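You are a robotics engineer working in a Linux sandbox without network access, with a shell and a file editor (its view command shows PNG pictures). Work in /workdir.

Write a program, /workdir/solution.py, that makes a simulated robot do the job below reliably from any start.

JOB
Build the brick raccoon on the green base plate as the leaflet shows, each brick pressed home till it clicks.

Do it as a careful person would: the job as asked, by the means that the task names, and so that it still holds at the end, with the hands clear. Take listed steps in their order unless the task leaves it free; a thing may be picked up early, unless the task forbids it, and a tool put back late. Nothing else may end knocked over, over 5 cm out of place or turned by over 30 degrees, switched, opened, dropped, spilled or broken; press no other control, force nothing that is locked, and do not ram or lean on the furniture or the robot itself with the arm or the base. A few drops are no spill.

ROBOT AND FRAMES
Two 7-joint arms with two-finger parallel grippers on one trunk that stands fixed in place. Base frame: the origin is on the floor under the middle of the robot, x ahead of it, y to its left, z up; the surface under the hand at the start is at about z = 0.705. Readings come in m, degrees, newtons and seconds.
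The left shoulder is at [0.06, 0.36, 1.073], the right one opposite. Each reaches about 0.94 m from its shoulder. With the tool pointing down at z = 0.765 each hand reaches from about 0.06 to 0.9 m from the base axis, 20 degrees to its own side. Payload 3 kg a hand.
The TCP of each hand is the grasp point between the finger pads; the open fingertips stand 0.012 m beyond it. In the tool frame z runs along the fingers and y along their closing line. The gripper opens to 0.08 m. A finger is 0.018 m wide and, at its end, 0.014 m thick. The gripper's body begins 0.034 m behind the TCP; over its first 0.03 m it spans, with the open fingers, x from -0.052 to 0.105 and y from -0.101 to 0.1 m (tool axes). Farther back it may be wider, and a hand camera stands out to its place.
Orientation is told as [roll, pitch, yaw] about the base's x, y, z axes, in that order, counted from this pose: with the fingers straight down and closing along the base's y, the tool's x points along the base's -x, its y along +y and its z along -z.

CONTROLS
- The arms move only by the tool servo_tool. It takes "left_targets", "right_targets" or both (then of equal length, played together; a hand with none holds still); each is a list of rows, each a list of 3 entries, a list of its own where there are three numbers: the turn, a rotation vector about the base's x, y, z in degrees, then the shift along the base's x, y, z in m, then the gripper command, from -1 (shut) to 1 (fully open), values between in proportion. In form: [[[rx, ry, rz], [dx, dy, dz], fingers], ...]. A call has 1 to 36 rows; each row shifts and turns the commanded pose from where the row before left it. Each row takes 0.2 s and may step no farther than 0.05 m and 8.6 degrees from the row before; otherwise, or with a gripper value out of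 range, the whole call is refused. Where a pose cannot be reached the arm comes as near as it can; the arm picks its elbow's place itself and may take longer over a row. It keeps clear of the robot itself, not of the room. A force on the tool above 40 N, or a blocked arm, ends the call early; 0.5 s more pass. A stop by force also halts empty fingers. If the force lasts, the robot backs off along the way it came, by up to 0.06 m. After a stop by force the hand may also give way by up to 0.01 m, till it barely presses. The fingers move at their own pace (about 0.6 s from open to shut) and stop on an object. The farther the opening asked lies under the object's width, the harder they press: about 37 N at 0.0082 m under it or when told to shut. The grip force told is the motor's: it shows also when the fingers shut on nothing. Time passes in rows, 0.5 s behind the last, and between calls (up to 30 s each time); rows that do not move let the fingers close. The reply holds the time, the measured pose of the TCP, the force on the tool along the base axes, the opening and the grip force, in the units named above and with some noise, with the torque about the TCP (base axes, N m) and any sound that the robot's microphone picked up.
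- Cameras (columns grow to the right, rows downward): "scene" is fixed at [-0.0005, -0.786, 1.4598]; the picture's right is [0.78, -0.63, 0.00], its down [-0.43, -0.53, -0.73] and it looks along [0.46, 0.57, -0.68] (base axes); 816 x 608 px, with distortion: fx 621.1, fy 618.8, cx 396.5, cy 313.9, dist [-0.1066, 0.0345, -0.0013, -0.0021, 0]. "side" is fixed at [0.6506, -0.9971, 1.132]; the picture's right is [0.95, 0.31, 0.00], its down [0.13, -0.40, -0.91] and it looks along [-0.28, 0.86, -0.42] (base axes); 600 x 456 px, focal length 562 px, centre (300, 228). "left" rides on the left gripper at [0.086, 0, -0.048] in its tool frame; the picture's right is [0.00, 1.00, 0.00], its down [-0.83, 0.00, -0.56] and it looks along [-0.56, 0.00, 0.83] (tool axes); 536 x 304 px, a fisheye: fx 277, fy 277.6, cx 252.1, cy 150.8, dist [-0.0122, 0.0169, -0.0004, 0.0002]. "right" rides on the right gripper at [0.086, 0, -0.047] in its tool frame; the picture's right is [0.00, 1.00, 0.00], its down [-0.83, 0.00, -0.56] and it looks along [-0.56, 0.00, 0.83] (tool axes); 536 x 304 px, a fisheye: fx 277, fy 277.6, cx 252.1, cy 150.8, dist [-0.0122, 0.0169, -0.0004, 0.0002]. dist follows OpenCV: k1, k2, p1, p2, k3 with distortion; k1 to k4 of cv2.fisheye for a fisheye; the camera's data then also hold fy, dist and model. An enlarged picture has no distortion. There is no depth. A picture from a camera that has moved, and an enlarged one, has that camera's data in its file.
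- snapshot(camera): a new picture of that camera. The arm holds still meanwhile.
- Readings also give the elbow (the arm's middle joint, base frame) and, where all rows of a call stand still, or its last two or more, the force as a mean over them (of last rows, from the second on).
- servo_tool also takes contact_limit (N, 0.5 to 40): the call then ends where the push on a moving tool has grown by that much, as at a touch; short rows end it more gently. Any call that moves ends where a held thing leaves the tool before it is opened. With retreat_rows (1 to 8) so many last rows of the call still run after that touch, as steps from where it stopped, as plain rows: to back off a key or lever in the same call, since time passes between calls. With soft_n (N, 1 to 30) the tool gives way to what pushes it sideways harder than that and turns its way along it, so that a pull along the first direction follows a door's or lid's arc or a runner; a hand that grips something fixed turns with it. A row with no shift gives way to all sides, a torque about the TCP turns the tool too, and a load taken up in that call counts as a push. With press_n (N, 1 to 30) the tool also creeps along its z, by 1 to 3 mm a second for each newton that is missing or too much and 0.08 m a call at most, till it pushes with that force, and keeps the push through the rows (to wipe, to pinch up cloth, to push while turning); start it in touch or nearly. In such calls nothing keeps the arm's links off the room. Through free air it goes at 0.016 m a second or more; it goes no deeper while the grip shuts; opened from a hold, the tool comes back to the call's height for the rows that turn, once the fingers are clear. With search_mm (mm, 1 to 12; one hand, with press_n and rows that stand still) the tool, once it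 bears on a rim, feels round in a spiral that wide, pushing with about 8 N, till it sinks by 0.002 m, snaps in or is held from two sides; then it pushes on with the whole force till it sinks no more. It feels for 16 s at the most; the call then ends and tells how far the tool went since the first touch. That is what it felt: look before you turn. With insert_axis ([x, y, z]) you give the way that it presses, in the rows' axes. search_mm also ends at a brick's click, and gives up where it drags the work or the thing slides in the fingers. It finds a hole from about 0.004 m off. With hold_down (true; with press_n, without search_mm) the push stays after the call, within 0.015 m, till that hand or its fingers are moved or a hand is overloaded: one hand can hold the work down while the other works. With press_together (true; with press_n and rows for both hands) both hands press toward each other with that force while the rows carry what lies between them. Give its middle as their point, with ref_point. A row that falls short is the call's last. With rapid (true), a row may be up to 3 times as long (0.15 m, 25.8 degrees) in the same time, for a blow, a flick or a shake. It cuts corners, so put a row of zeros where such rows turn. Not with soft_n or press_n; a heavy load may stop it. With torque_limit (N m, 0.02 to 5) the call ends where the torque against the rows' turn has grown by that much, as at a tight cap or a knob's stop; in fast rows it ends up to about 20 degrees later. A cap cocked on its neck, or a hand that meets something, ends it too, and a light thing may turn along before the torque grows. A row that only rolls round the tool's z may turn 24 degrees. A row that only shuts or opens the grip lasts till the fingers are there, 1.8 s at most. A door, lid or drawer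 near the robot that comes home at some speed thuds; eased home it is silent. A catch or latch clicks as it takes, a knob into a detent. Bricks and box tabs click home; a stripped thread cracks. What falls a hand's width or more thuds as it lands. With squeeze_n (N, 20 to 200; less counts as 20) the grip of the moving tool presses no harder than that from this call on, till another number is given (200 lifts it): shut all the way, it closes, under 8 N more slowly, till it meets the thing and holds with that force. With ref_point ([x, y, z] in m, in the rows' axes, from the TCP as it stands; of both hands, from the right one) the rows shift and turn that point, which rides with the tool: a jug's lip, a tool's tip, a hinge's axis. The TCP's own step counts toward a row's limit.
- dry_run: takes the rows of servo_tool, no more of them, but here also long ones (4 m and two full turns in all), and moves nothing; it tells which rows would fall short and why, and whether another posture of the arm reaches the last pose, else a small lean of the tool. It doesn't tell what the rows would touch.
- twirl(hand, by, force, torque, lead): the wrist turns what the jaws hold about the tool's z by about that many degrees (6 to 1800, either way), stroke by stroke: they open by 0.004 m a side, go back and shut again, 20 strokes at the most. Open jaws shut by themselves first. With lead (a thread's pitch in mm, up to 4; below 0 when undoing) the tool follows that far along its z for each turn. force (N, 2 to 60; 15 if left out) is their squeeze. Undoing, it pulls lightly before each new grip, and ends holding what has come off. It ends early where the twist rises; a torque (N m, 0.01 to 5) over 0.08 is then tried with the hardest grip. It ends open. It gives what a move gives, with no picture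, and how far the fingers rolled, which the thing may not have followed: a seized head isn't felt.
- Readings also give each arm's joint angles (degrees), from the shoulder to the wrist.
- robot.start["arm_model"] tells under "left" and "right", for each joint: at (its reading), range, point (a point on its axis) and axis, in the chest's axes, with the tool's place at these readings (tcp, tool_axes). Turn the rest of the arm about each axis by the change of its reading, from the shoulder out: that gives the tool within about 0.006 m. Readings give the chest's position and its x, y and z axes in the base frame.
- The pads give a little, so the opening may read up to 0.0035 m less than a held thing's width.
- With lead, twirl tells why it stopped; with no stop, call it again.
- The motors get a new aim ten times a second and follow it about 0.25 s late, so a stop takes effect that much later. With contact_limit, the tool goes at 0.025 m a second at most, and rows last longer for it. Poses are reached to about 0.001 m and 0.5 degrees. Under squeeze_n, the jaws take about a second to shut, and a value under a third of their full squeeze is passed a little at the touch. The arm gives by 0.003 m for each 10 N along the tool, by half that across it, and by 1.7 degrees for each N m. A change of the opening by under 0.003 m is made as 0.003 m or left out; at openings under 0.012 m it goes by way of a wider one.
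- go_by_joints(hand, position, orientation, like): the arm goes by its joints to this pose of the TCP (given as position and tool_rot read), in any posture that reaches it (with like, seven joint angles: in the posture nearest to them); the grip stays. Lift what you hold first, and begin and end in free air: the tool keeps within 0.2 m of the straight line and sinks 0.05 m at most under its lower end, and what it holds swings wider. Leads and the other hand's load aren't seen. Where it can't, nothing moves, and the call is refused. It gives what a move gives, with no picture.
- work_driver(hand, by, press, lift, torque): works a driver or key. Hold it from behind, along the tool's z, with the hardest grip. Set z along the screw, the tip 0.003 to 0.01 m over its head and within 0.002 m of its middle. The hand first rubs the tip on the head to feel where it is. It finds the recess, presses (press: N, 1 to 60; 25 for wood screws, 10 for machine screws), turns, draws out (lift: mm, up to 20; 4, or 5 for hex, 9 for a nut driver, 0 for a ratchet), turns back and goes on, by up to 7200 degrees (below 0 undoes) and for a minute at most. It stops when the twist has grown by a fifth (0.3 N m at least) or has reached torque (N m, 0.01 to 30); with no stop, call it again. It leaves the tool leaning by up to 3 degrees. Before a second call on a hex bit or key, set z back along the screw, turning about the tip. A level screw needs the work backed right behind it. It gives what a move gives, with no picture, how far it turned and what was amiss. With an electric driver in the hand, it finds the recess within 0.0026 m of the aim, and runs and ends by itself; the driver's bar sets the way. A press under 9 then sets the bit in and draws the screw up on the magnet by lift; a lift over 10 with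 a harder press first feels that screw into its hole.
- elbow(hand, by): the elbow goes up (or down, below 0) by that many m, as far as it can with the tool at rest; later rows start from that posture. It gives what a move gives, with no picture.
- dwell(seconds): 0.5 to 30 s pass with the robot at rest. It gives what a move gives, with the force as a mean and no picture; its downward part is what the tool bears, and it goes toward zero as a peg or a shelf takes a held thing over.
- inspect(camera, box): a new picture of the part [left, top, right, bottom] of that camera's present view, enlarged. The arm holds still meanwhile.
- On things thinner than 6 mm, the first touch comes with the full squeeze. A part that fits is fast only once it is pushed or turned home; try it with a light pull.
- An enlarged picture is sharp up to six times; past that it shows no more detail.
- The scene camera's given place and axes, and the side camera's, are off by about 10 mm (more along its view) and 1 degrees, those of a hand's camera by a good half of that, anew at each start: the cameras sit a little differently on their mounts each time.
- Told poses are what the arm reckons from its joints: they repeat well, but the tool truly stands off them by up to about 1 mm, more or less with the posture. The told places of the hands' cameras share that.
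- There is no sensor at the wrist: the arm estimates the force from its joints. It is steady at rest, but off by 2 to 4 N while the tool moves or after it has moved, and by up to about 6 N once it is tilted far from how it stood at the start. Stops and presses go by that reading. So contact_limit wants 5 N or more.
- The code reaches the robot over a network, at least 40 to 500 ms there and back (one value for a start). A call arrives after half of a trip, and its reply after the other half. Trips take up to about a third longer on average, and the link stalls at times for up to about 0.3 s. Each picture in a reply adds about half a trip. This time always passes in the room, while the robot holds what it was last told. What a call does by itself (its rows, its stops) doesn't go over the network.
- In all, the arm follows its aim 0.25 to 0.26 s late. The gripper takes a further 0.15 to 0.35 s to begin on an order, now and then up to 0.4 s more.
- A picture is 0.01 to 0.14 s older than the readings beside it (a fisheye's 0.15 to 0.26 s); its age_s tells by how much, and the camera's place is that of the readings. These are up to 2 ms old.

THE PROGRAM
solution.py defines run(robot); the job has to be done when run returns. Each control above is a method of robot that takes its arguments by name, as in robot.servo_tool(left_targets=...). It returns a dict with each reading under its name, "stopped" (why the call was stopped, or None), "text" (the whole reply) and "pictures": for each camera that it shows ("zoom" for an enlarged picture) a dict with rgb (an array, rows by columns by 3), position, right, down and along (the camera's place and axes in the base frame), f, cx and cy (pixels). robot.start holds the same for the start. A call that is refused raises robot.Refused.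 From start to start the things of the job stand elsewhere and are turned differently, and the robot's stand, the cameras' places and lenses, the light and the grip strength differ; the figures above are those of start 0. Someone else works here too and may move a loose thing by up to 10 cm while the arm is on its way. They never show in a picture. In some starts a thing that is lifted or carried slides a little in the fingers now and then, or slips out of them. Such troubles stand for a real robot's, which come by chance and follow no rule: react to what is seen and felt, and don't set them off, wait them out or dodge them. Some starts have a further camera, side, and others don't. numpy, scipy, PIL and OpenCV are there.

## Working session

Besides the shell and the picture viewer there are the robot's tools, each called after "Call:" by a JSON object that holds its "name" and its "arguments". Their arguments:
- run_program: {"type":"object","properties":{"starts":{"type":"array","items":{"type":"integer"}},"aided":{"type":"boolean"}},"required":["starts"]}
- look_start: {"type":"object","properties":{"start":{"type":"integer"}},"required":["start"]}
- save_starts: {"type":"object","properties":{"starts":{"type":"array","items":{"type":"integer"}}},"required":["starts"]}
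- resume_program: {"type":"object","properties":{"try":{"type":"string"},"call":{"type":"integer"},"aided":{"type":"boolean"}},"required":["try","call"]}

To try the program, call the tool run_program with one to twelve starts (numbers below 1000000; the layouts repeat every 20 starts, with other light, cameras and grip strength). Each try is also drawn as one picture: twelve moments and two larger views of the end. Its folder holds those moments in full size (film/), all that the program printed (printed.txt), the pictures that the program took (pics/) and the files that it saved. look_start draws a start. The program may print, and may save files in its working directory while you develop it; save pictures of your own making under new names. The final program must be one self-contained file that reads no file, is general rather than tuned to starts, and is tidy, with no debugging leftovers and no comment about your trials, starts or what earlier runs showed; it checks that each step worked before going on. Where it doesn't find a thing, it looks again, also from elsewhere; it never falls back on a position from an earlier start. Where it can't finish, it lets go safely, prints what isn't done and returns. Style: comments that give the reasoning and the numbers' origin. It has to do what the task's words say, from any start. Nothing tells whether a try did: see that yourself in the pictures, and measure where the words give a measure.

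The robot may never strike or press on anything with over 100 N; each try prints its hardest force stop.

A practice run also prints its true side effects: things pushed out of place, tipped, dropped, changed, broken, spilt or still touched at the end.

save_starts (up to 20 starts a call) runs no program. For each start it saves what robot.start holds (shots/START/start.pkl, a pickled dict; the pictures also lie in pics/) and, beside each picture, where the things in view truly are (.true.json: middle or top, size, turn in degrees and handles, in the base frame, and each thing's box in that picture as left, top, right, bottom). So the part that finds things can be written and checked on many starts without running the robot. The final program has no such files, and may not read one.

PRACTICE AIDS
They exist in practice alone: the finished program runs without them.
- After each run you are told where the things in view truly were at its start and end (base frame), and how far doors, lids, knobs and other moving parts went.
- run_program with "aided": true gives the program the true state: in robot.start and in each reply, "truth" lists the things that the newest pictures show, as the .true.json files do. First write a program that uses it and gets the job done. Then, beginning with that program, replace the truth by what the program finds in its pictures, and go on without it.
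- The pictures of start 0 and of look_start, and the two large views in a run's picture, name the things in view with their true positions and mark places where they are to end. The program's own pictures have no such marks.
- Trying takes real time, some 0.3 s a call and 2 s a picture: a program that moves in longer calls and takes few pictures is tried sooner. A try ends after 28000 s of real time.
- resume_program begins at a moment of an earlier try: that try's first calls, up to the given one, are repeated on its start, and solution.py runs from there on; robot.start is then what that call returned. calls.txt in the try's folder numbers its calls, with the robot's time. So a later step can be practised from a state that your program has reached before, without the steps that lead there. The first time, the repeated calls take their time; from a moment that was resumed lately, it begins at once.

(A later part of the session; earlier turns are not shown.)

```bash
cd /workdir; python dev/sum.py 042 | grep "^==" | cut -c1-100; grep -v "elbow\|notice\|PLAN\|held q\|pick True\|track" runs/042_start314/log.txt | awk -F'[][ ]' '$2>=380' | sed -e 's/  */ /g' -e "s/[',]//g" -e 's/ cpu.*//' -e 's/pos \[[^]]*\]//' | cut -c1-185 | head -70
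```

```text
== 042_start310 fills 20 clicks 20 blocked 3 taken-noclick 5 shifts 0 elbow 10 | The raccoon is buil
== 042_start311 fills 20 clicks 20 blocked 1 taken-noclick 7 shifts 3 elbow 12 | The raccoon is buil
== 042_start312 fills 20 clicks 20 blocked 0 taken-noclick 0 shifts 1 elbow 19 | The raccoon is buil
== 042_start313 fills 20 clicks 20 blocked 1 taken-noclick 2 shifts 3 elbow 19 | The raccoon is buil
== 042_start314 fills 20 clicks 20 blocked 3 taken-noclick 29 shifts 4 elbow 13 | Not finished: a jo
== 042_start315 fills 20 clicks 20 blocked 1 taken-noclick 5 shifts 1 elbow 18 | The raccoon is buil
== 042_start316 fills 20 clicks 21 blocked 3 taken-noclick 8 shifts 6 elbow 15 | The raccoon is buil
== 042_start317 fills 20 clicks 20 blocked 2 taken-noclick 0 shifts 0 elbow 10 | The raccoon is buil
== 042_start318 fills 20 clicks 21 blocked 2 taken-noclick 3 shifts 1 elbow 10 | The raccoon is buil
== 042_start319 fills 20 clicks 20 blocked 1 taken-noclick 5 shifts 0 elbow 15 | The raccoon is buil
[388 747s] PRESS True taken 2x6 at (-0.4 -0.2) 3.8|9 3.6|13 3.5|15 3.4|18 3.3|21 2.7|22 0.9|19 0.7|25 0.7|26 0.6|28 0.6|28 0.8|-1 drift (-0.2 -0.3)
[391 750s] finish True joined 14 built 14 
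[391 750s] == FILL step 7: grey 2x2 at stud -1
[419 802s] PRESS True taken 2x2 at (-0.2 -0.0) 3.1|6 2.9|9 2.7|12 -0.2|12 -0.2|1 drift (0.1 -0.5)
[422 805s] finish True joined 15 built 15 
[422 805s] == FILL step 7: black 2x2 at stud -3
[438 835s] PRESS True taken 2x2 at (-0.5 0.0) 2.7|5 2.6|10 2.4|12 -0.2|12 0.0|3 drift (-0.9 -0.3)
[441 838s] finish True joined 16 built 16 
[441 838s] == FILL step 7: black 2x2 at stud +1
[458 874s] PRESS True taken 2x2 at (-0.1 -0.0) 3.5|8 3.3|10 3.1|13 0.4|13 0.4|2 drift (-0.2 0.5)
[461 877s] finish True joined 17 built 17 
[461 877s] == FILL step 8: grey 2x6 at stud -1
[487 921s] PRESS False taken 2x6 at (-0.3 -0.2) 3.5|6 3.3|9 3.2|12 3.1|16 3.0|20 2.8|22 2.8|26 2.7|28 2.6|30 2.6|32 2.6|33 2.5|5 2.6|1 drift (-0.3 -2.0)
[504 946s] PRESS False taken None at (0.1 -0.4) 1.5|4 1.5|10 1.5|12 1.5|16 1.5|18 1.4|22 1.4|25 1.4|28 1.3|30 1.3|32 1.3|33 1.4|6 1.4|3 drift (-1.6 -1.2)
[516 963s] PRESS False taken None at (0.0 0.9) 1.3|6 1.4|8 1.2|12 1.2|15 -0.7|14 -0.8|16 -0.8|20 -0.8|24 -0.7|3 -0.7|1 drift (-0.5 -0.3)
[528 982s] PRESS False taken None at (-0.4 0.5) 3.1|7 2.8|11 2.1|14 1.7|17 0.4|16 -1.1|18 -1.1|21 -1.1|24 -0.9|3 -0.9|2 drift (0.1 0.1)
[540 1000s] PRESS False taken None at (-0.8 0.5) 0.2|3 0.3|5 0.3|10 0.2|12 0.2|15 -0.9|18 -1.3|21 -1.3|24 -0.9|5 -0.8|3 drift (0.5 0.8)
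[552 1017s] PRESS False taken None at (-0.3 -0.1) 0.1|2 -0.7|5 -0.6|9 -0.7|12 -0.7|15 -0.7|17 -1.0|20 -1.0|23 -0.9|4 -0.9|4 drift (0.1 0.2)
[560 1029s] servo right 2 {}  F [-1.4 -0.8 18.0] w 0.0 heard: pop
[562 1032s] PRESS False taken None at (0.3 0.6) -0.3|2 -0.8|4 -0.8|8 -0.9|11 -0.9|16 -1.0|18 -0.9|3 -0.9|2 drift (0.3 0.6)
[575 1051s] PRESS False taken None at (0.4 0.5) -0.2|2 -1.0|4 -1.0|8 -1.0|11 -1.0|15 -1.0|17 -1.1|20 -1.1|23 -1.1|26 -1.0|3 -1.0|3 drift (0.5 0.4)
[576 1052s] THUMB step 8: grey 2x6 at stud -1 False
[593 1076s] PRESS False taken None at (-0.4 0.3) 0.3|3 -1.1|4 -1.2|8 -1.2|10 -1.2|15 -1.2|17 -1.2|21 -1.2|23 -1.2|26 -1.2|28 -1.2|30 -1.2|32 -1.2|33 -1.1|3 -1.1|2 drift (0.1 0.3)
[603 1090s] PRESS True taken None at (-0.1 0.0) -0.2|2 -0.8|5 -0.8|9 -0.9|11 -0.9|14 -0.9|18 -0.9|22 -0.9|2 drift (0.3 0.3)
[604 1091s] THUMB step 8: grey 2x6 at stud -1 True
[604 1091s] finish True joined 17 built 18 DOUBT
[620 1114s] PRESS False taken None at (-0.4 -0.4) -0.4|2 -0.9|5 -0.9|8 -1.0|10 -1.0|15 -1.0|18 -1.0|21 -1.0|23 -1.0|26 -1.0|29 -1.0|31 -1.0|32 -1.0|33 -0.9|4 -0.9|3 drift (-0.1 -0.3)
[632 1131s] PRESS False taken None at (-0.2 0.1) 0.7|4 -0.9|5 -1.0|8 -1.0|11 -1.0|14 -1.0|18 -1.0|21 -1.0|24 -0.9|2 -1.1|3 drift (0.5 -1.0)
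[645 1150s] PRESS False taken None at (-0.1 -0.2) 0.2|1 -1.2|4 -1.2|7 -1.2|10 -1.3|14 -1.3|17 -1.3|20 -1.3|22 -1.3|25 -1.3|3 -1.3|2 drift (0.4 0.0)
[657 1168s] PRESS False taken None at (-0.0 0.3) -0.5|3 -1.1|5 -1.1|8 -1.1|11 -1.1|16 -1.1|18 -1.1|21 -1.1|24 -1.1|3 -1.1|3 drift (0.1 0.4)
[669 1185s] PRESS False taken None at (0.3 -0.1) 0.4|3 -1.3|5 -1.3|8 -1.3|12 -1.3|16 -1.3|18 -1.3|21 -1.3|23 -1.3|3 -1.3|2 drift (0.5 -0.0)
[681 1202s] PRESS False taken None at (-0.6 0.5) -0.2|4 -1.2|5 -1.2|9 -1.2|11 -1.2|14 -1.3|18 -1.3|21 -1.3|24 -1.1|2 -1.1|2 drift (0.2 -0.0)
[693 1220s] PRESS False taken None at (-0.3 -0.0) -0.1|2 -1.1|5 -1.1|8 -1.1|11 -1.1|14 -1.1|18 -1.1|21 -1.1|24 -1.0|3 -1.0|3 drift (0.2 0.3)
[694 1221s] THUMB step 8: grey 2x6 at stud -1 False
[694 1221s] THUMB step 6: white 2x6 at stud -1 False
[694 1221s] THUMB step 3: grey 2x6 at stud -1 False
[694 1221s] THUMB step 2: black 2x3 at stud +1 False
[694 1221s] THUMB step 2: black 2x3 at stud -3 False
[694 1221s] THUMB step 7: black 2x2 at stud +1 False
[694 1221s] THUMB step 7: black 2x2 at stud -3 False
[694 1221s] THUMB step 7: grey 2x2 at stud -1 False
[694 1221s] THUMB step 5: black slope at stud +4 False
[694 1221s] THUMB step 5: grey slope at stud +1 False
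[694 1221s] THUMB step 5: grey slope at stud -3 False
[694 1221s] THUMB step 5: white 2x2 at stud -1 False
[694 1221s] THUMB step 4: grey 2x2 at stud +4 False
[694 1221s] THUMB step 4: grey 2x2 at stud +1 False
[694 1221s] THUMB step 4: grey 2x2 at stud -3 False
[694 1221s] THUMB step 4: white 2x2 at stud -1 False
[694 1221s] THUMB step 3: black 2x2 at stud +4 False
[694 1221s] THUMB step 2: grey 2x2 at stud +4 False
[710 1244s] PRESS False taken None at (-0.1 0.2) 0.4|4 -1.2|4 -1.3|8 -1.3|11 -1.3|14 -1.3|16 -1.3|22 -1.3|23 -1.3|27 -1.3|28 -1.3|29 -1.3|33 -1.3|34 -1.1|3 -1.1|2 drift (1.4 1.7)
[722 1261s] PRESS False taken None at (-0.8 -0.1) -0.2|3 -1.1|4 -1.2|8 -1.2|11 -1.2|16 -1.2|18 -1.2|21 -1.2|23 -1.0|3 -1.3|2 drift (-1.0 -1.4)
[734 1278s] PRESS False taken None at (-0.4 -0.2) -0.4|1 -1.3|5 -1.3|9 -1.3|12 -1.3|15 -1.3|17 -1.3|20 -1.3|24 -1.3|5 -1.3|5 drift (-0.1 -0.2)
[746 1296s] PRESS False taken None at (0.5 0.9) -0.1|3 -1.1|5 -1.1|8 -1.1|12 -1.1|16 -1.2|19 -1.2|21 -1.2|25 -1.2|4 -1.2|3 drift (0.4 -0.3)
[759 1314s] PRESS False taken None at (-0.3 0.0) -0.1|2 -1.3|3 -1.3|6 -1.3|9 -1.3|14 -1.3|16 -1.3|19 -1.3|21 -1.3|26 -1.3|4 -1.3|4 drift (0.2 0.0)
[771 1332s] PRESS False taken None at (-0.0 0.2) 0.1|2 -1.4|5 -1.4|8 -1.4|12 -1.4|15 -1.4|19 -1.4|21 -1.4|24 -1.4|6 -1.4|6 drift (-0.1 -0.2)
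[784 1351s] PRESS False taken None at (-0.3 0.0) -0.2|2 -1.1|3 -1.1|6 -1.1|9 -1.1|14 -1.1|17 -1.1|20 -1.1|22 -1.1|25 -1.2|2 -1.0|1 drift (1.3 0.4)
[785 1352s] THUMB step 8: grey 2x6 at stud -1 False
[785 1352s] THUMB step 6: white 2x6 at stud -1 False
[785 1352s] THUMB step 3: grey 2x6 at stud -1 False
[785 1352s] THUMB step 2: black 2x3 at stud +1 False
[785 1352s] THUMB step 2: black 2x3 at stud -3 False
[785 1352s] THUMB step 7: black 2x2 at stud +1 False
[785 1352s] THUMB step 7: black 2x2 at stud -3 False
[785 1352s] THUMB step 7: grey 2x2 at stud -1 False
[785 1352s] THUMB step 5: black slope at stud +4 False
[785 1352s] THUMB step 5: grey slope at stud +1 False
[785 1352s] THUMB step 5: grey slope at stud -3 False
[785 1352s] THUMB step 5: white 2x2 at stud -1 False
```

```bash
cd /workdir && ls && wc -l src/*.py && cat mk.sh && cat src/60_build.py
```

```text
dev
mk.sh
pics
runs
shots
solution.py
src
start0
view
   162 src/10_geometry.py
    33 src/12_raccoon.py
   197 src/20_vision.py
   125 src/22_search.py
   178 src/24_bricks.py
    80 src/26_table.py
   116 src/28_strays.py
   196 src/30_scene.py
   202 src/40_arm.py
   403 src/50_plan.py
   581 src/60_build.py
  2273 total
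#!/bin/bash
cd /workdir; cat src/*.py "$@" > solution.py; python -c "import ast;ast.parse(open('solution.py').read())" && wc -l solution.py


# ---- Doing the job

# Where a brick is tried, along the tool's x and y, if it lands on top of the studs. It finds its way onto them
# from about 0.8 mm off, and the pictures are least sure along x, toward the camera.
NUDGES = sorted(lattice(2.8 * MM, 1.4 * MM, step=0.7 * MM), key=lambda shift: norm(shift * [1, 1.5, 0]))
SEATED = 2 * MM         # a brick that is on its studs but not yet home stands 2.7 to 3.5 mm high
STUD_FORCE = 2.7        # newtons; each stud takes 2.5 to 2.7 to go in
HARDEST = 33.0          # newtons; at 40 the robot stops the arm, and a little before that the pads start to slide


# What a push came to: whether the brick clicked, whether the studs have at least taken it, and where the TCP was
# at the first touch.
Push = collections.namedtuple("Push", "clicked taken touch")


class Stuck(Exception):
    """The job can't go on."""


def held_pose(view, arm, shape, expected, blockers):
    """Fit of the brick in the fingers. It can have slid along the pads and turned about the closing line only."""
    model, axes = MODELS[shape], arm.tool[:3, :3]
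    starts = [spun(expected, a, axes[:, 1], arm.tool[:3, 3]) for a in (0, -4, 4, -8, 8, -13, 13, -19, 19, -26, 26)]
    shifts = lattice(12 * MM, 0, 10 * MM, MM) @ axes.T
    found = EdgeMaps(view, arm.tool[:3, 3], 0.45 * MM).best(model, starts, shifts, 3, blockers)
    fits = [fit_model(model, start, [view], [3 * MM, 0.7 * MM, 3 * MM, 0.1, 3, 0.2], axes, blockers=blockers)
            for start in [expected] + [T for _, T in found]]
    # On a long brick, a fit one stud off is nearly as good; the grip as it was last seen has the benefit of the doubt.
    turned = max(fits, key=lambda fit: fit.quality - 5 * norm(fit.pose[:3, 3] - expected[:3, 3]))
    # From the camera's side, 4 degrees of turn can look like 0.4 mm of shift. So the known turn stands unless
    # it fits worse, and clearly so if the brick has not slid.
    start = pose(carry(turned.pose, model.middle) - expected[:3, :3] @ model.middle, expected[:3, :3])
    same = fit_model(model, start, [view], [3 * MM, 0.7 * MM, 3 * MM, 0.1, 0.03, 0.2], axes, blockers=blockers)
    slid = norm((same.pose - expected)[:3, 3]) > 1.8 * MM
    return same if same.quality > turned.quality - (0.08 if slid else 0.2) else turned


class Builder:
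    """Does the job: looks the table over, then fetches and presses brick after brick."""

    def __init__(self, robot):
        self.link = Link(robot)
        self.arms = [Arm(self.link, "left"), Arm(self.link, "right")]
        self.active = None
        self.scene = self.planner = None
        self.move = None        # the move under way
        self.held = None        # its brick while that is in the hand, with its pose in the tool frame
        self.sightings = 0      # how many pictures have shown it so
        self.fresh = []         # the bricks seen from close by since anything was last touched
        self.hanging = False    # whether the last picture showed the building lifted by the held brick
        self.slipped = False    # whether any brick has fallen out of the fingers

    # Moving about

    def park(self, arm):
        rest = tool_pose((0.42, arm.sign * 0.5, 1.05))
        if self.planner:
            arm.follow(self.planner.route(arm, rest, self.load()))
        else:
            arm.go(rest)
        if arm.wound_up:
            arm.unwind()
        arm.raise_elbow()

    def load(self):
        """Points of the held brick in the tool frame."""
        return carry(self.held.pose, self.held.solid.hull) if self.held else np.zeros((0, 3))

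    def travel(self, arm, goal, opening=None, rest=1):
        """Go to a pose over all that is in the way. Only one arm is over the work at a time."""
        if self.active not in (None, arm):
            self.park(self.active)
        self.active = arm
        arm.opening = arm.opening if opening is None else opening
        arrived = arm.follow(self.planner.route(arm, goal, self.load()) + [goal] * rest)
        if not arrived and arm.wound_up:
            self.park(arm)
            arrived = arm.follow(self.planner.route(arm, goal, self.load()) + [goal] * rest)
        arm.raise_elbow()
        return arrived

    def rise(self, arm, by):
        return arm.go(pose(by * UP) @ arm.aim, pace=0.025)

    # Looking

    def overlook(self, arm, point, radius=0.23):
        """A view from 0.36 m above. With the hand pitched by 20 degrees, the camera looks nearly straight down."""
        goal = arm.drawn_in(tool_pose((point[0] + 0.02, point[1], self.scene.table + 0.305), 0, 20))
        self.travel(arm, goal, None if self.held else WIDEST, rest=2)
        return Colours(arm.look(np.append(point[:2], self.scene.table), radius))

    @staticmethod
    def lifted_clear(tool, boxes):
        """The pose, raised till the open hand is 10 mm clear of the boxes."""
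        while clearance(carry(tool, hand_points(WIDEST)), boxes) < 0.01:
            tool = pose(0.01 * UP) @ tool
        return tool

    def look_round(self, point):
        """Views of a point from four sides, 0.27 m off and 44 degrees from the vertical."""
        arm, views, boxes = self.arm_for(point), [], np.vstack([self.scene.boxes(), self.scene.clutter])
        for twist in (-135, -45, 45, 135):
            tool = tool_pose((0, 0, 0), arm.bearing(point) - 45 * arm.sign + twist, -10)
            camera = tool @ arm.mount
            tool = arm.drawn_in(pose(point - 0.27 * camera[:3, 2] - camera[:3, 3]) @ tool)
            self.travel(arm, self.lifted_clear(tool, boxes), WIDEST, rest=2)
            views.append(Colours(arm.look(point, 0.085)))
        return views

    def find_plate(self):
        """A first place for the plate, from the left hand sweeping the middle of the table."""
        arm, table = self.arms[0], 0.705
        self.active = arm
        for x, y in ((0.62, 0.0), (0.55, 0.0), (0.62, 0.2), (0.6, -0.15), (0.42, 0.0)):
            arm.go(arm.drawn_in(tool_pose((x - 0.12, y + 0.1, 1.03), 0, 5)), rest=2)
            fit = find_bare_plate(arm.look(np.array([x, y, table]), 0.27), table)
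            if fit:
                return pose(np.append(fit.pose[:2, 3], table), yaw=yaw_of(fit.pose))
        raise Stuck("the green plate was not found")

    def calibrate(self, arm):
        """Find how the arm's camera sits on its hand, from four slanted views of the bare plate."""
        for _ in range(3):
            plate, views, plates = self.scene.plate[:3, 3], [], []
            for yaw, pitch, roll in ((0, 0, 20), (-45, 12, 0), (0, 0, -20), (45, -12, 0)):
                tool = tool_pose((0, 0, 0), arm.bearing(plate) / 2 + yaw, pitch, roll)
                camera = tool @ arm.mount
                self.travel(arm, arm.drawn_in(pose(plate - 0.23 * camera[:3, 2] - camera[:3, 3]) @ tool), rest=2)
                view = arm.look(plate, 0.115)
                fit = find_bare_plate(view, self.scene.table)
                if fit:
                    views.append(view)
                    plates.append(fit.pose)
            if len(views) == 4:
                correction, found, miss = solve_mount(views, plates)
                if miss < 0.6 * MM:
                    arm.correction, self.scene.plate = correction, found
                    return found[2, 3]
            # The views disagree: the plate may have been moved meanwhile.
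            fit = find_bare_plate(self.overlook(arm, plate).view, self.scene.table)
            if fit:
                self.scene.plate = pose(np.append(fit.pose[:2, 3], self.scene.table), yaw=yaw_of(fit.pose))
        raise Stuck(f"the {arm.side} camera could not be calibrated on the plate")

    def survey(self):
        """Calibrate the cameras and find the plate, the trays, the bricks and what else stands on the table."""
        self.park(self.arms[1])
        scene = self.scene = Scene(self.find_plate())
        self.planner = Planner(scene, self.arms)
        levels, above, behind = [], [], []
        for arm in self.arms:
            levels.append(self.calibrate(arm))
            plate = scene.plate[:3, 3]
            for y in (0.09, 0.3, 0.51):
                above.append((self.overlook(arm, plate + [-0.09, arm.sign * y, 0]), arm.fingers()))
            self.travel(arm, arm.drawn_in(tool_pose((plate[0] + 0.02, plate[1] + arm.sign * 0.25, 1.05))), rest=2)
            behind.append((Colours(arm.look(plate + [0.15, arm.sign * 0.25, 0], 0.33)), arm.fingers()))
        scene.table = scene.plate[2, 3] = np.mean(levels)
        scene.trays = find_trays([colours for colours, _ in above], plate - [0.05, 0, 0], scene.table)
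        for colours, fingers in above:
            scene.notice(colours, fingers, lambda points: scene.work_area(points, 0.045))
        known = scene.parts() + [brick.part for brick in scene.loose]
        scene.set_clutter(find_clutter([(colours, known + fingers) for colours, fingers in above + behind],
                                       plate * [1, 0, 1], scene.table))
        self.planner.face()
        if scene.missing():
            self.scan(None, fallen=False)

    def arm_for(self, point):
        """The arm that is at work if it can look down on the point, or else the one on that side."""
        over = tool_pose((point[0], point[1], self.scene.table + 0.2))
        if self.active and self.active.slack(over) > 0.02 and self.active.sign * point[1] > -0.2:
            return self.active
        return self.arms[int(point[1] < 0)]

    def study(self, point, doubted=None):
        """Look at a point from all round for the missing bricks, and for one there that may not stand as thought."""
        scene = self.scene
        sights = self.look_round(point)
        if doubted in scene.loose:
            scene.loose.remove(doubted)
            scene.name_colours()
        found = scene.find_fallen(sights, point)
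        self.fresh += found
        if doubted and not doubted.stray and all(norm(doubted.middle - brick.middle) > 0.03 for brick in found):
            scene.loose.append(doubted)     # nothing fits better, so the sight from above stands
            scene.name_colours()

    def search(self, around=None):
        """Look for the missing bricks. Unless one has slipped, they most likely stand upright somewhere else."""
        if not self.slipped:
            self.scan(around, fallen=False)
        if self.slipped or self.scene.missing():
            self.scan(around, fallen=True)

    def scan(self, around, fallen):
        """Look the table over, beginning round a point, till no brick is missing; for fallen ones too if so told."""
        scene, studied = self.scene, []
        rows = [np.mean([T[0, 3] for T in scene.trays] or [scene.plate[0, 3]]) + x for x in (-0.06, 0.06)]
        points = [np.array([x, y, scene.table]) for x in rows for y in (0.0, 0.28, 0.55, -0.28, -0.55)]
        if around is not None:
            points = [around] + sorted(points, key=lambda point: norm(point - around))
        for point in points:
            arm, before = self.arm_for(point), list(scene.loose)
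            colours = self.overlook(arm, point, 0.2)
            if norm((point - scene.plate[:3, 3])[:2]) < 0.15:
                scene.find_again(colours, arm.fingers())
            seen, patches = scene.notice(colours, arm.fingers(), lambda points: scene.work_area(points, 0.07))
            if fallen:
                # From above, a brick on its side or top, or propped on a rim, can pass for an upright one.
                for brick in seen:
                    doubt = self.slipped or brick.quality < 0.75 or scene.missing()
                    if doubt and not any(map(brick.overlaps, before)):
                        self.study(brick.middle, brick)
                for places in (patches, scene.hiding_places()):
                    for place in sorted(places, key=lambda place: norm((place - point)[:2])):
                        new = all(norm(place - other) > 0.045 for other in studied)
                        if scene.missing() and new and norm((place - point)[:2]) < 0.16:
                            studied.append(place)
                            self.study(place)
            if not scene.missing():
                return

    def examine(self, move):
        """Look at the move's brick and its neighbours from 0.1 m above, with the hand turned as it will grip."""
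        arm, brick, scene = move.arm, move.brick, self.scene
        if arm.wound_up and arm is self.active:
            self.park(arm)
        if brick.stray:
            return self.recheck(brick)
        above = pose(0.09 * UP) @ brick.pose @ move.grip.pose
        self.travel(arm, self.lifted_clear(above, scene.boxes()), move.opening, rest=2)
        colours = Colours(arm.look(brick.middle, brick.solid.high[0] + 0.065))
        seen, _ = scene.notice(colours, arm.fingers(),
                               lambda points: np.linalg.norm(points - brick.middle, axis=-1) < 0.075)
        self.fresh += seen
        if any(other.overlaps(brick) for other in seen):
            return
        if brick in scene.loose:
            brick.stray = True      # its place isn't bare, so it may lie there some other way up
            self.recheck(brick)
        else:
            self.search(brick.middle)

    def recheck(self, brick):
        """Study a brick that may lie any way up, and search for it if it isn't there."""
        self.study(brick.middle, brick)
        if self.scene.missing():
            self.search(brick.middle)

    def find_building(self, arm):
        """Find the plate again after it was moved."""
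        plate = self.scene.plate[:3, 3]
        for shift in ((-0.03, 0, 0), (-0.08, 0.08, 0), (0.03, -0.08, 0)):
            colours = self.overlook(arm, plate + shift, 0.2)
            fit = self.scene.find_again(colours, self.in_the_way(arm))
            if fit:
                return fit
        raise Stuck("the plate was not found again")

    def in_the_way(self, arm):
        return arm.fingers() + ([(self.held.solid, arm.tool @ self.held.pose)] if self.held else [])

    # Handling

    def holding(self, move):
        """The pads give, so the opening reads up to 3.5 mm under the brick's width; they may also miss its studs."""
        least = 0.6 * HEIGHT if move.grip.askew else move.grip.width - 4 * MM - STUD_HEIGHT * move.brick.stray
        return least < move.arm.width < move.grip.width + 1.5 * MM

    def pick(self, move):
        arm, brick = move.arm, move.brick
        tool = brick.pose @ move.grip.pose
        # The fingers come down along the faces that they will hold, from 10 mm over the brick.
< truncated lines 302-310 >
...:
            touched = arm.width > 5 * MM
            arm.go(arm.aim, opening=move.opening)
            self.rise(arm, 0.04)
            if touched:
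                self.recheck(brick)
            return False
        self.scene.loose.remove(brick)
        brick.stray |= move.grip.askew
        # The pads have turned the brick square to them and centred it; its lean about the closing line has stayed.
        lean = turn_vector(inverse(arm.tool)[:3, :3] @ tool[:3, :3])[1]
        brick.pose = pose(axes=turn((0, 1, 0), lean)) @ inverse(move.grip.pose)
        self.move, self.held, self.sightings = move, brick, 0
        return True

    def let_go(self, move):
        arm = move.arm
        arm.go(arm.aim, opening=move.grip.width + RELEASE, rest=1)
        self.held, self.hanging = None, False

    def lost(self, move):
        """The brick has slipped out; it will lie somewhere below."""
        self.held, self.slipped = None, True
        move.arm.opening = WIDEST
        self.search(move.arm.tool[:3, 3])

    def sight(self, arm):
        """A view that takes in the held brick and what is under it: all from 12 to 66 degrees off the tool's axis."""
        return Colours(arm.look(carry(arm.tool, (0.01, 0, 0.045)), 0.06))

    def measure_grip(self, arm, view):
        """Update the held brick's pose in the fingers; False if it can't be made out."""
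        brick = self.held
        fit = held_pose(view, arm, brick.shape, arm.tool @ brick.pose, arm.fingers() + self.scene.parts())
        if fit.quality < 0.4:
            return False
        # One picture tells the pose to about 0.4 mm. Unless the brick has slid, the mean of all counts.
        seen = inverse(arm.tool) @ fit.pose
        apart = np.linalg.norm(carry(seen, brick.solid.corners) - carry(brick.pose, brick.solid.corners), axis=1).max()
        self.sightings = self.sightings + 1 if apart < 1.8 * MM else 1
        brick.pose = blend(brick.pose, seen, 1 / min(self.sightings, 3))
        return True

    def set_down(self, move):
        """Put the held brick on the move's free spot."""
        arm, brick, scene = move.arm, self.held, self.scene
        self.travel(arm, pose(0.035 * UP) @ move.goal @ inverse(brick.pose), rest=2)
        if self.holding(move):
            if not brick.stray:
                self.measure_grip(arm, self.sight(arm).view)
            arm.go(pose(0.3 * MM * UP) @ move.goal @ inverse(brick.pose), contact_limit=8)
        if not self.holding(move):
            return self.lost(move)
        self.let_go(move)
        self.rise(arm, 0.03)
        brick.pose, brick.quality = brick.solid.settled(move.goal, scene.floor_at(move.goal[:3, 3])), 0.0
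        scene.loose.append(brick)
        if brick.stray:
            self.recheck(brick)

    def put_aside(self, move):
        """Put the held brick down wherever it can be taken anew."""
        arm, brick = move.arm, self.held
        over = Brick(brick.shape, arm.tool @ brick.pose, 1, 0, 0)
        held = Move(arm, over, move.grip._replace(pose=inverse(brick.pose)), move.opening, 0)
        detour = self.planner.shift(over, self.planner.stays_handy, [held])
        if detour is None:
            raise Stuck("no free spot to put a brick down on")
        self.set_down(detour)

    # Building

    def take_aim(self, arm, seat, colours):
        """From a picture: the pose of the TCP with the held brick in its seat, or None if the building isn't there."""
        scene = self.scene
        fit = scene.track(colours, self.in_the_way(arm))
        if not fit:
            return None
        self.hanging = fit.pose[2, 3] > scene.table + 2.3 * MM
        # Brick and building are fitted in one picture, so most of the camera's error drops out between them.
        plate = scene.plate.copy()
        plate[2, 3] = scene.table if self.hanging else np.clip(fit.pose[2, 3], scene.table - MM, scene.table + MM)
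        plate[:2, 3] = (carry(fit.pose, seat[:3, 3]) - plate[:3, :3] @ seat[:3, 3])[:2]
        return plate @ seat @ inverse(self.held.pose)

    def fit_to_press(self, move, seat):
        """Whether the brick still sits square in the fingers, and they will stay clear of the studs below."""
        grip = inverse(self.held.pose)
        hand = carry(self.scene.plate @ seat @ grip, hand_points(move.grip.width + RELEASE))
        square = -grip[2, 2] > np.cos(np.radians(1.5))
        central = 4 * MM < grip[2, 3] - TIP < 12.5 * MM and norm(grip[:2, 3]) < 6 * MM
        return square and central and clearance(hand, self.scene.boxes()) > 0.8 * MM

    def place(self, move):
        """Bring the held brick to its slot and press it home. False if it has to be fetched anew.

        Each round begins with a picture: first from HOVER over the seat, then (low) from just over the studs.
        """
        arm, slot, scene = move.arm, move.slot, self.scene
        seat = inverse(scene.plate) @ move.goal
        away = sum(np.sign(slot.pose[0, 3] - other.pose[0, 3]) for other in scene.built
                   if other.step == slot.step and abs(other.pose[0, 3] - slot.pose[0, 3]) < 2.5 * PITCH)
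        low, missed, unclear, dazzled = False, [], 0, 0
        for _ in range(30):
            if not low:
                self.travel(arm, pose(HOVER * UP) @ scene.plate @ seat @ inverse(self.held.pose))
            if not self.holding(move):
                self.lost(move)
                return False
            colours = self.sight(arm)
            unclear = 0 if self.measure_grip(arm, colours.view) else unclear + 1
            tool = self.take_aim(arm, seat, colours)
            hanging = bool(missed) and self.hanging
            if not hanging and (unclear > 1 or not self.fit_to_press(move, seat)):
                self.put_aside(move)
                return False
            # If the building keeps being lost from here though it hasn't moved, its last known place has to do.
            if tool is None and dazzled > 1:
                tool = scene.plate @ seat @ inverse(self.held.pose)
            if tool is None or not hanging and norm((tool - arm.tool)[:2, 3]) > 5 * MM:
                before = scene.plate
                if low:
                    self.rise(arm, HOVER)
                elif tool is None:
                    self.find_building(arm)
                unmoved = tool is None and norm((scene.plate - before)[:3, 3]) < 3 * MM
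                low, dazzled = False, dazzled + 1 if unmoved else 0
                continue
            # On the way down the brick keeps 1.2 mm off a neighbour, so as not to land on its edge.
            beside = pose(1.2 * MM * away * scene.plate[:3, 0]) @ tool
            if not low:
                low = arm.go(pose((HOVER - 3 * MM) * UP) @ beside, pose(7 * MM * UP) @ beside, contact_limit=8)
                continue
            if hanging:
                # The studs had taken the brick after all, so it goes straight down from here.
                tool = pose(np.append(arm.tool[:2, 3], tool[2, 3]), arm.tool[:3, :3])
                push = self.press(arm, tool, len(slot.seats))._replace(taken=True)
            else:
                tool = blend(tool, beside, 0.15)
                untried = (shift for shift in NUDGES if all(norm(shift - miss) > 0.45 * MM for miss in missed))
                nudge = next(untried, NUDGES[0])
                arm.home_in(pose(5.5 * MM * UP) @ tool @ pose(nudge), 0.3 * MM, 4)
                push = self.press(arm, tool @ pose(nudge), len(slot.seats))
            if push.taken and self.finish(move, seat, push.clicked):
                return True
            missed.append(carry(inverse(tool), push.touch) * [1, 1, 0])
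            arm.go(pose(7 * MM * UP) @ beside)
        raise Stuck(f"could not seat {slot}")

    def press(self, arm, tool, studs):
        """Push toward the pose that the tool has with the brick home, a few newtons more each call, and ease off.

        It ends at the click, or at 10 N more than so many studs take. A harder push on a brick that stands
        askew only levers the joints below it open.
        """
        # Under load the arm gives away from its shoulder too, the more the lower it works. With this much
        # inward travel the sideways push on the building stays under 2 N.
        inward = unit((arm.shoulder - tool[:3, 3]) * [1, 1, 0]) * (0.7 * (arm.shoulder[2] - tool[2, 3]) + 0.09)
        idle, before, touch = arm.force[2], self.link.sounds.copy(), None
        most = min(HARDEST, idle + 10 + STUD_FORCE * studs)

        def push(depth, target=tool):
            load = max(0.0, depth + (arm.tool - tool)[2, 3] - 4 * MM)
            going = arm.go(pose(load * inward - depth * UP) @ target, pushing=True, pace=3 * MM)
            gap, heard = (arm.tool - tool)[2, 3], self.link.sounds - before
            # A click while the brick is still high comes from a joint farther down.
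            return going and not heard["pop"], gap, heard["click"] > 0 and gap < SEATED

        depth = 0.0
        while True:
            going, gap, clicked = push(depth)
            force = arm.force[2]
            if touch is None and force - idle > 4:
                touch = arm.tool[:3, 3]
            sunk = 0.0 if touch is None else touch[2] - arm.tool[2, 3]
            taken = gap < SEATED or gap < 3.8 * MM and sunk > 0.45 * MM
            if clicked or not going or not -SEATED < gap < 5.5 * MM or force > most:
                break
            depth += (2.2 if force < 26 else 1.2) * MM      # the arm is a spring of about 2 N a millimetre
        if going and not clicked and gap < SEATED and self.held and self.held.shape == "slope":
            # Once it is let go, a slope has no studs on its low side to push on; so that side is tipped down now.
            tipped = self.held.pose @ pose(axes=turn((0, 1, 0), 4)) @ inverse(self.held.pose)
            _, gap, clicked = push(depth, tool @ tipped)
        if not clicked and gap < 5.5 * MM:
            _, gap, clicked = push(max(0.0, -gap), pose(tool[:3, 3], arm.aim[:3, :3]))     # it may yet give way
        arm.go(arm.tool, pushing=True, pace=6 * MM)
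        return Push(clicked, taken or gap < SEATED, arm.tool[:3, 3] if touch is None else touch)

    def thumb(self, slot):
        """Push on a brick's studs with the shut fingertips till something clicks.

        A brick clicks only with all its studs home at once. A long one may lack a hair at either end, so after
        its middle the outermost rows that it sits on are pushed by turns.
        """
        ends = [slot.seats[:, 0].min(), slot.seats[:, 0].max()] if slot.shape == "2x6" else []
        for offset in [0.0] + 3 * ends:
            choice = self.planner.thumb(slot, offset, self.active)
            if choice and self.travel(choice[0], pose(8 * MM * UP) @ choice[1], SHUT, rest=3):
                joined = self.link.joined
                self.press(*choice, len(slot.seats) / 3 if offset else len(slot.seats))
                self.rise(choice[0], 0.012)
                if self.link.joined > joined:
                    return True
        return False

    def shows_home(self, fit):
        """Whether a fit bears the newest brick out. At home over half of its edges match, 3 mm higher under a third."""
        return fit is not None and fit.of(fit.part == len(self.scene.built)) > 0.4

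    def finish(self, move, seat, clicked):
        """Let go of a brick that the studs have taken and see it home. If that fails, take hold of it again."""
        arm, brick, scene = move.arm, self.held, self.scene
        self.let_go(move)
        self.rise(arm, 0.03)
        scene.count_built(len(scene.built) + 1)
        for _ in range(2):
            home = self.shows_home(scene.track(self.sight(self.active), self.active.fingers()))
            if home and clicked:
                return True
            clicked = self.thumb(move.slot) or clicked
        if home or clicked and self.shows_home(self.find_building(self.active)):
            return True
        if clicked:
            raise Stuck(f"{move.slot} clicked but is not seen in its place")
        scene.count_built(len(scene.built) - 1)
        tool = pose(4 * MM * UP) @ scene.plate @ seat @ move.grip.pose
        self.travel(arm, pose(0.03 * UP) @ tool, move.grip.width + RELEASE)
        arm.go(tool, contact_limit=9)
        arm.go(arm.aim, opening=SHUT)
        brick.pose = inverse(move.grip.pose)
        self.held, self.sightings = brick, 0
        return False

    def firm_up(self):
        """A joint has come loose: push on the bricks that are free from above till all have clicked.

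        The broadest go first, since a push on them reaches the most joints and can't lever any open.
        """
        for slot in 2 * sorted(self.scene.built[::-1], key=lambda slot: -len(slot.seats)):
            while self.link.joined < len(self.scene.built) and self.thumb(slot):
                pass

    def fill(self, slot):
        searches = 0
        for _ in range(24):
            move = self.planner.next_move(slot)
            if move is None:
                searches += 1
                if searches > 2:
                    raise Stuck(f"no brick within reach for {slot}")
                self.search()
            elif move.brick not in self.fresh:
                self.examine(move)
            elif self.pick(move):
                if not move.slot:
                    self.set_down(move)
                elif self.place(move):
                    return
        raise Stuck(f"too many tries for {slot}")

    def build(self):
        unheard = 0
        for slot in RACCOON[len(self.scene.built):]:
            self.fill(slot)
            if len(self.scene.built) - self.link.joined > (0 if slot is RACCOON[-1] else unheard):
                self.firm_up()
            unheard = len(self.scene.built) - self.link.joined
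        if unheard > 0:
            raise Stuck("a joint has not clicked")

    def withdraw(self):
        """Let go of what is still held, without a fall, and take the hands away from the work."""
        arm = self.active
        if self.held and self.hanging:
            arm.go(pose(-8 * MM * UP) @ arm.aim, contact_limit=6)
        elif self.held:
            with contextlib.suppress(Stuck):
                self.put_aside(self.move)
        if self.held:
            arm.go(pose(np.append(arm.aim[:2, 3], self.scene.table), arm.aim[:3, :3]), contact_limit=6)
            self.let_go(self.move)
            self.rise(arm, 0.03)
        self.park(arm)


def run(robot):
    builder = Builder(robot)
    try:
        builder.survey()
        builder.build()
        print("The raccoon is built; all its bricks have clicked.")
    except (Stuck, robot.Refused) as reason:
        built = builder.scene.built if builder.scene else []
        print(f"Not finished: {reason}.", *(f"Not built: {slot}." for slot in RACCOON if slot not in built), sep="\n")
    with contextlib.suppress(Stuck, robot.Refused):
        builder.withdraw()
```

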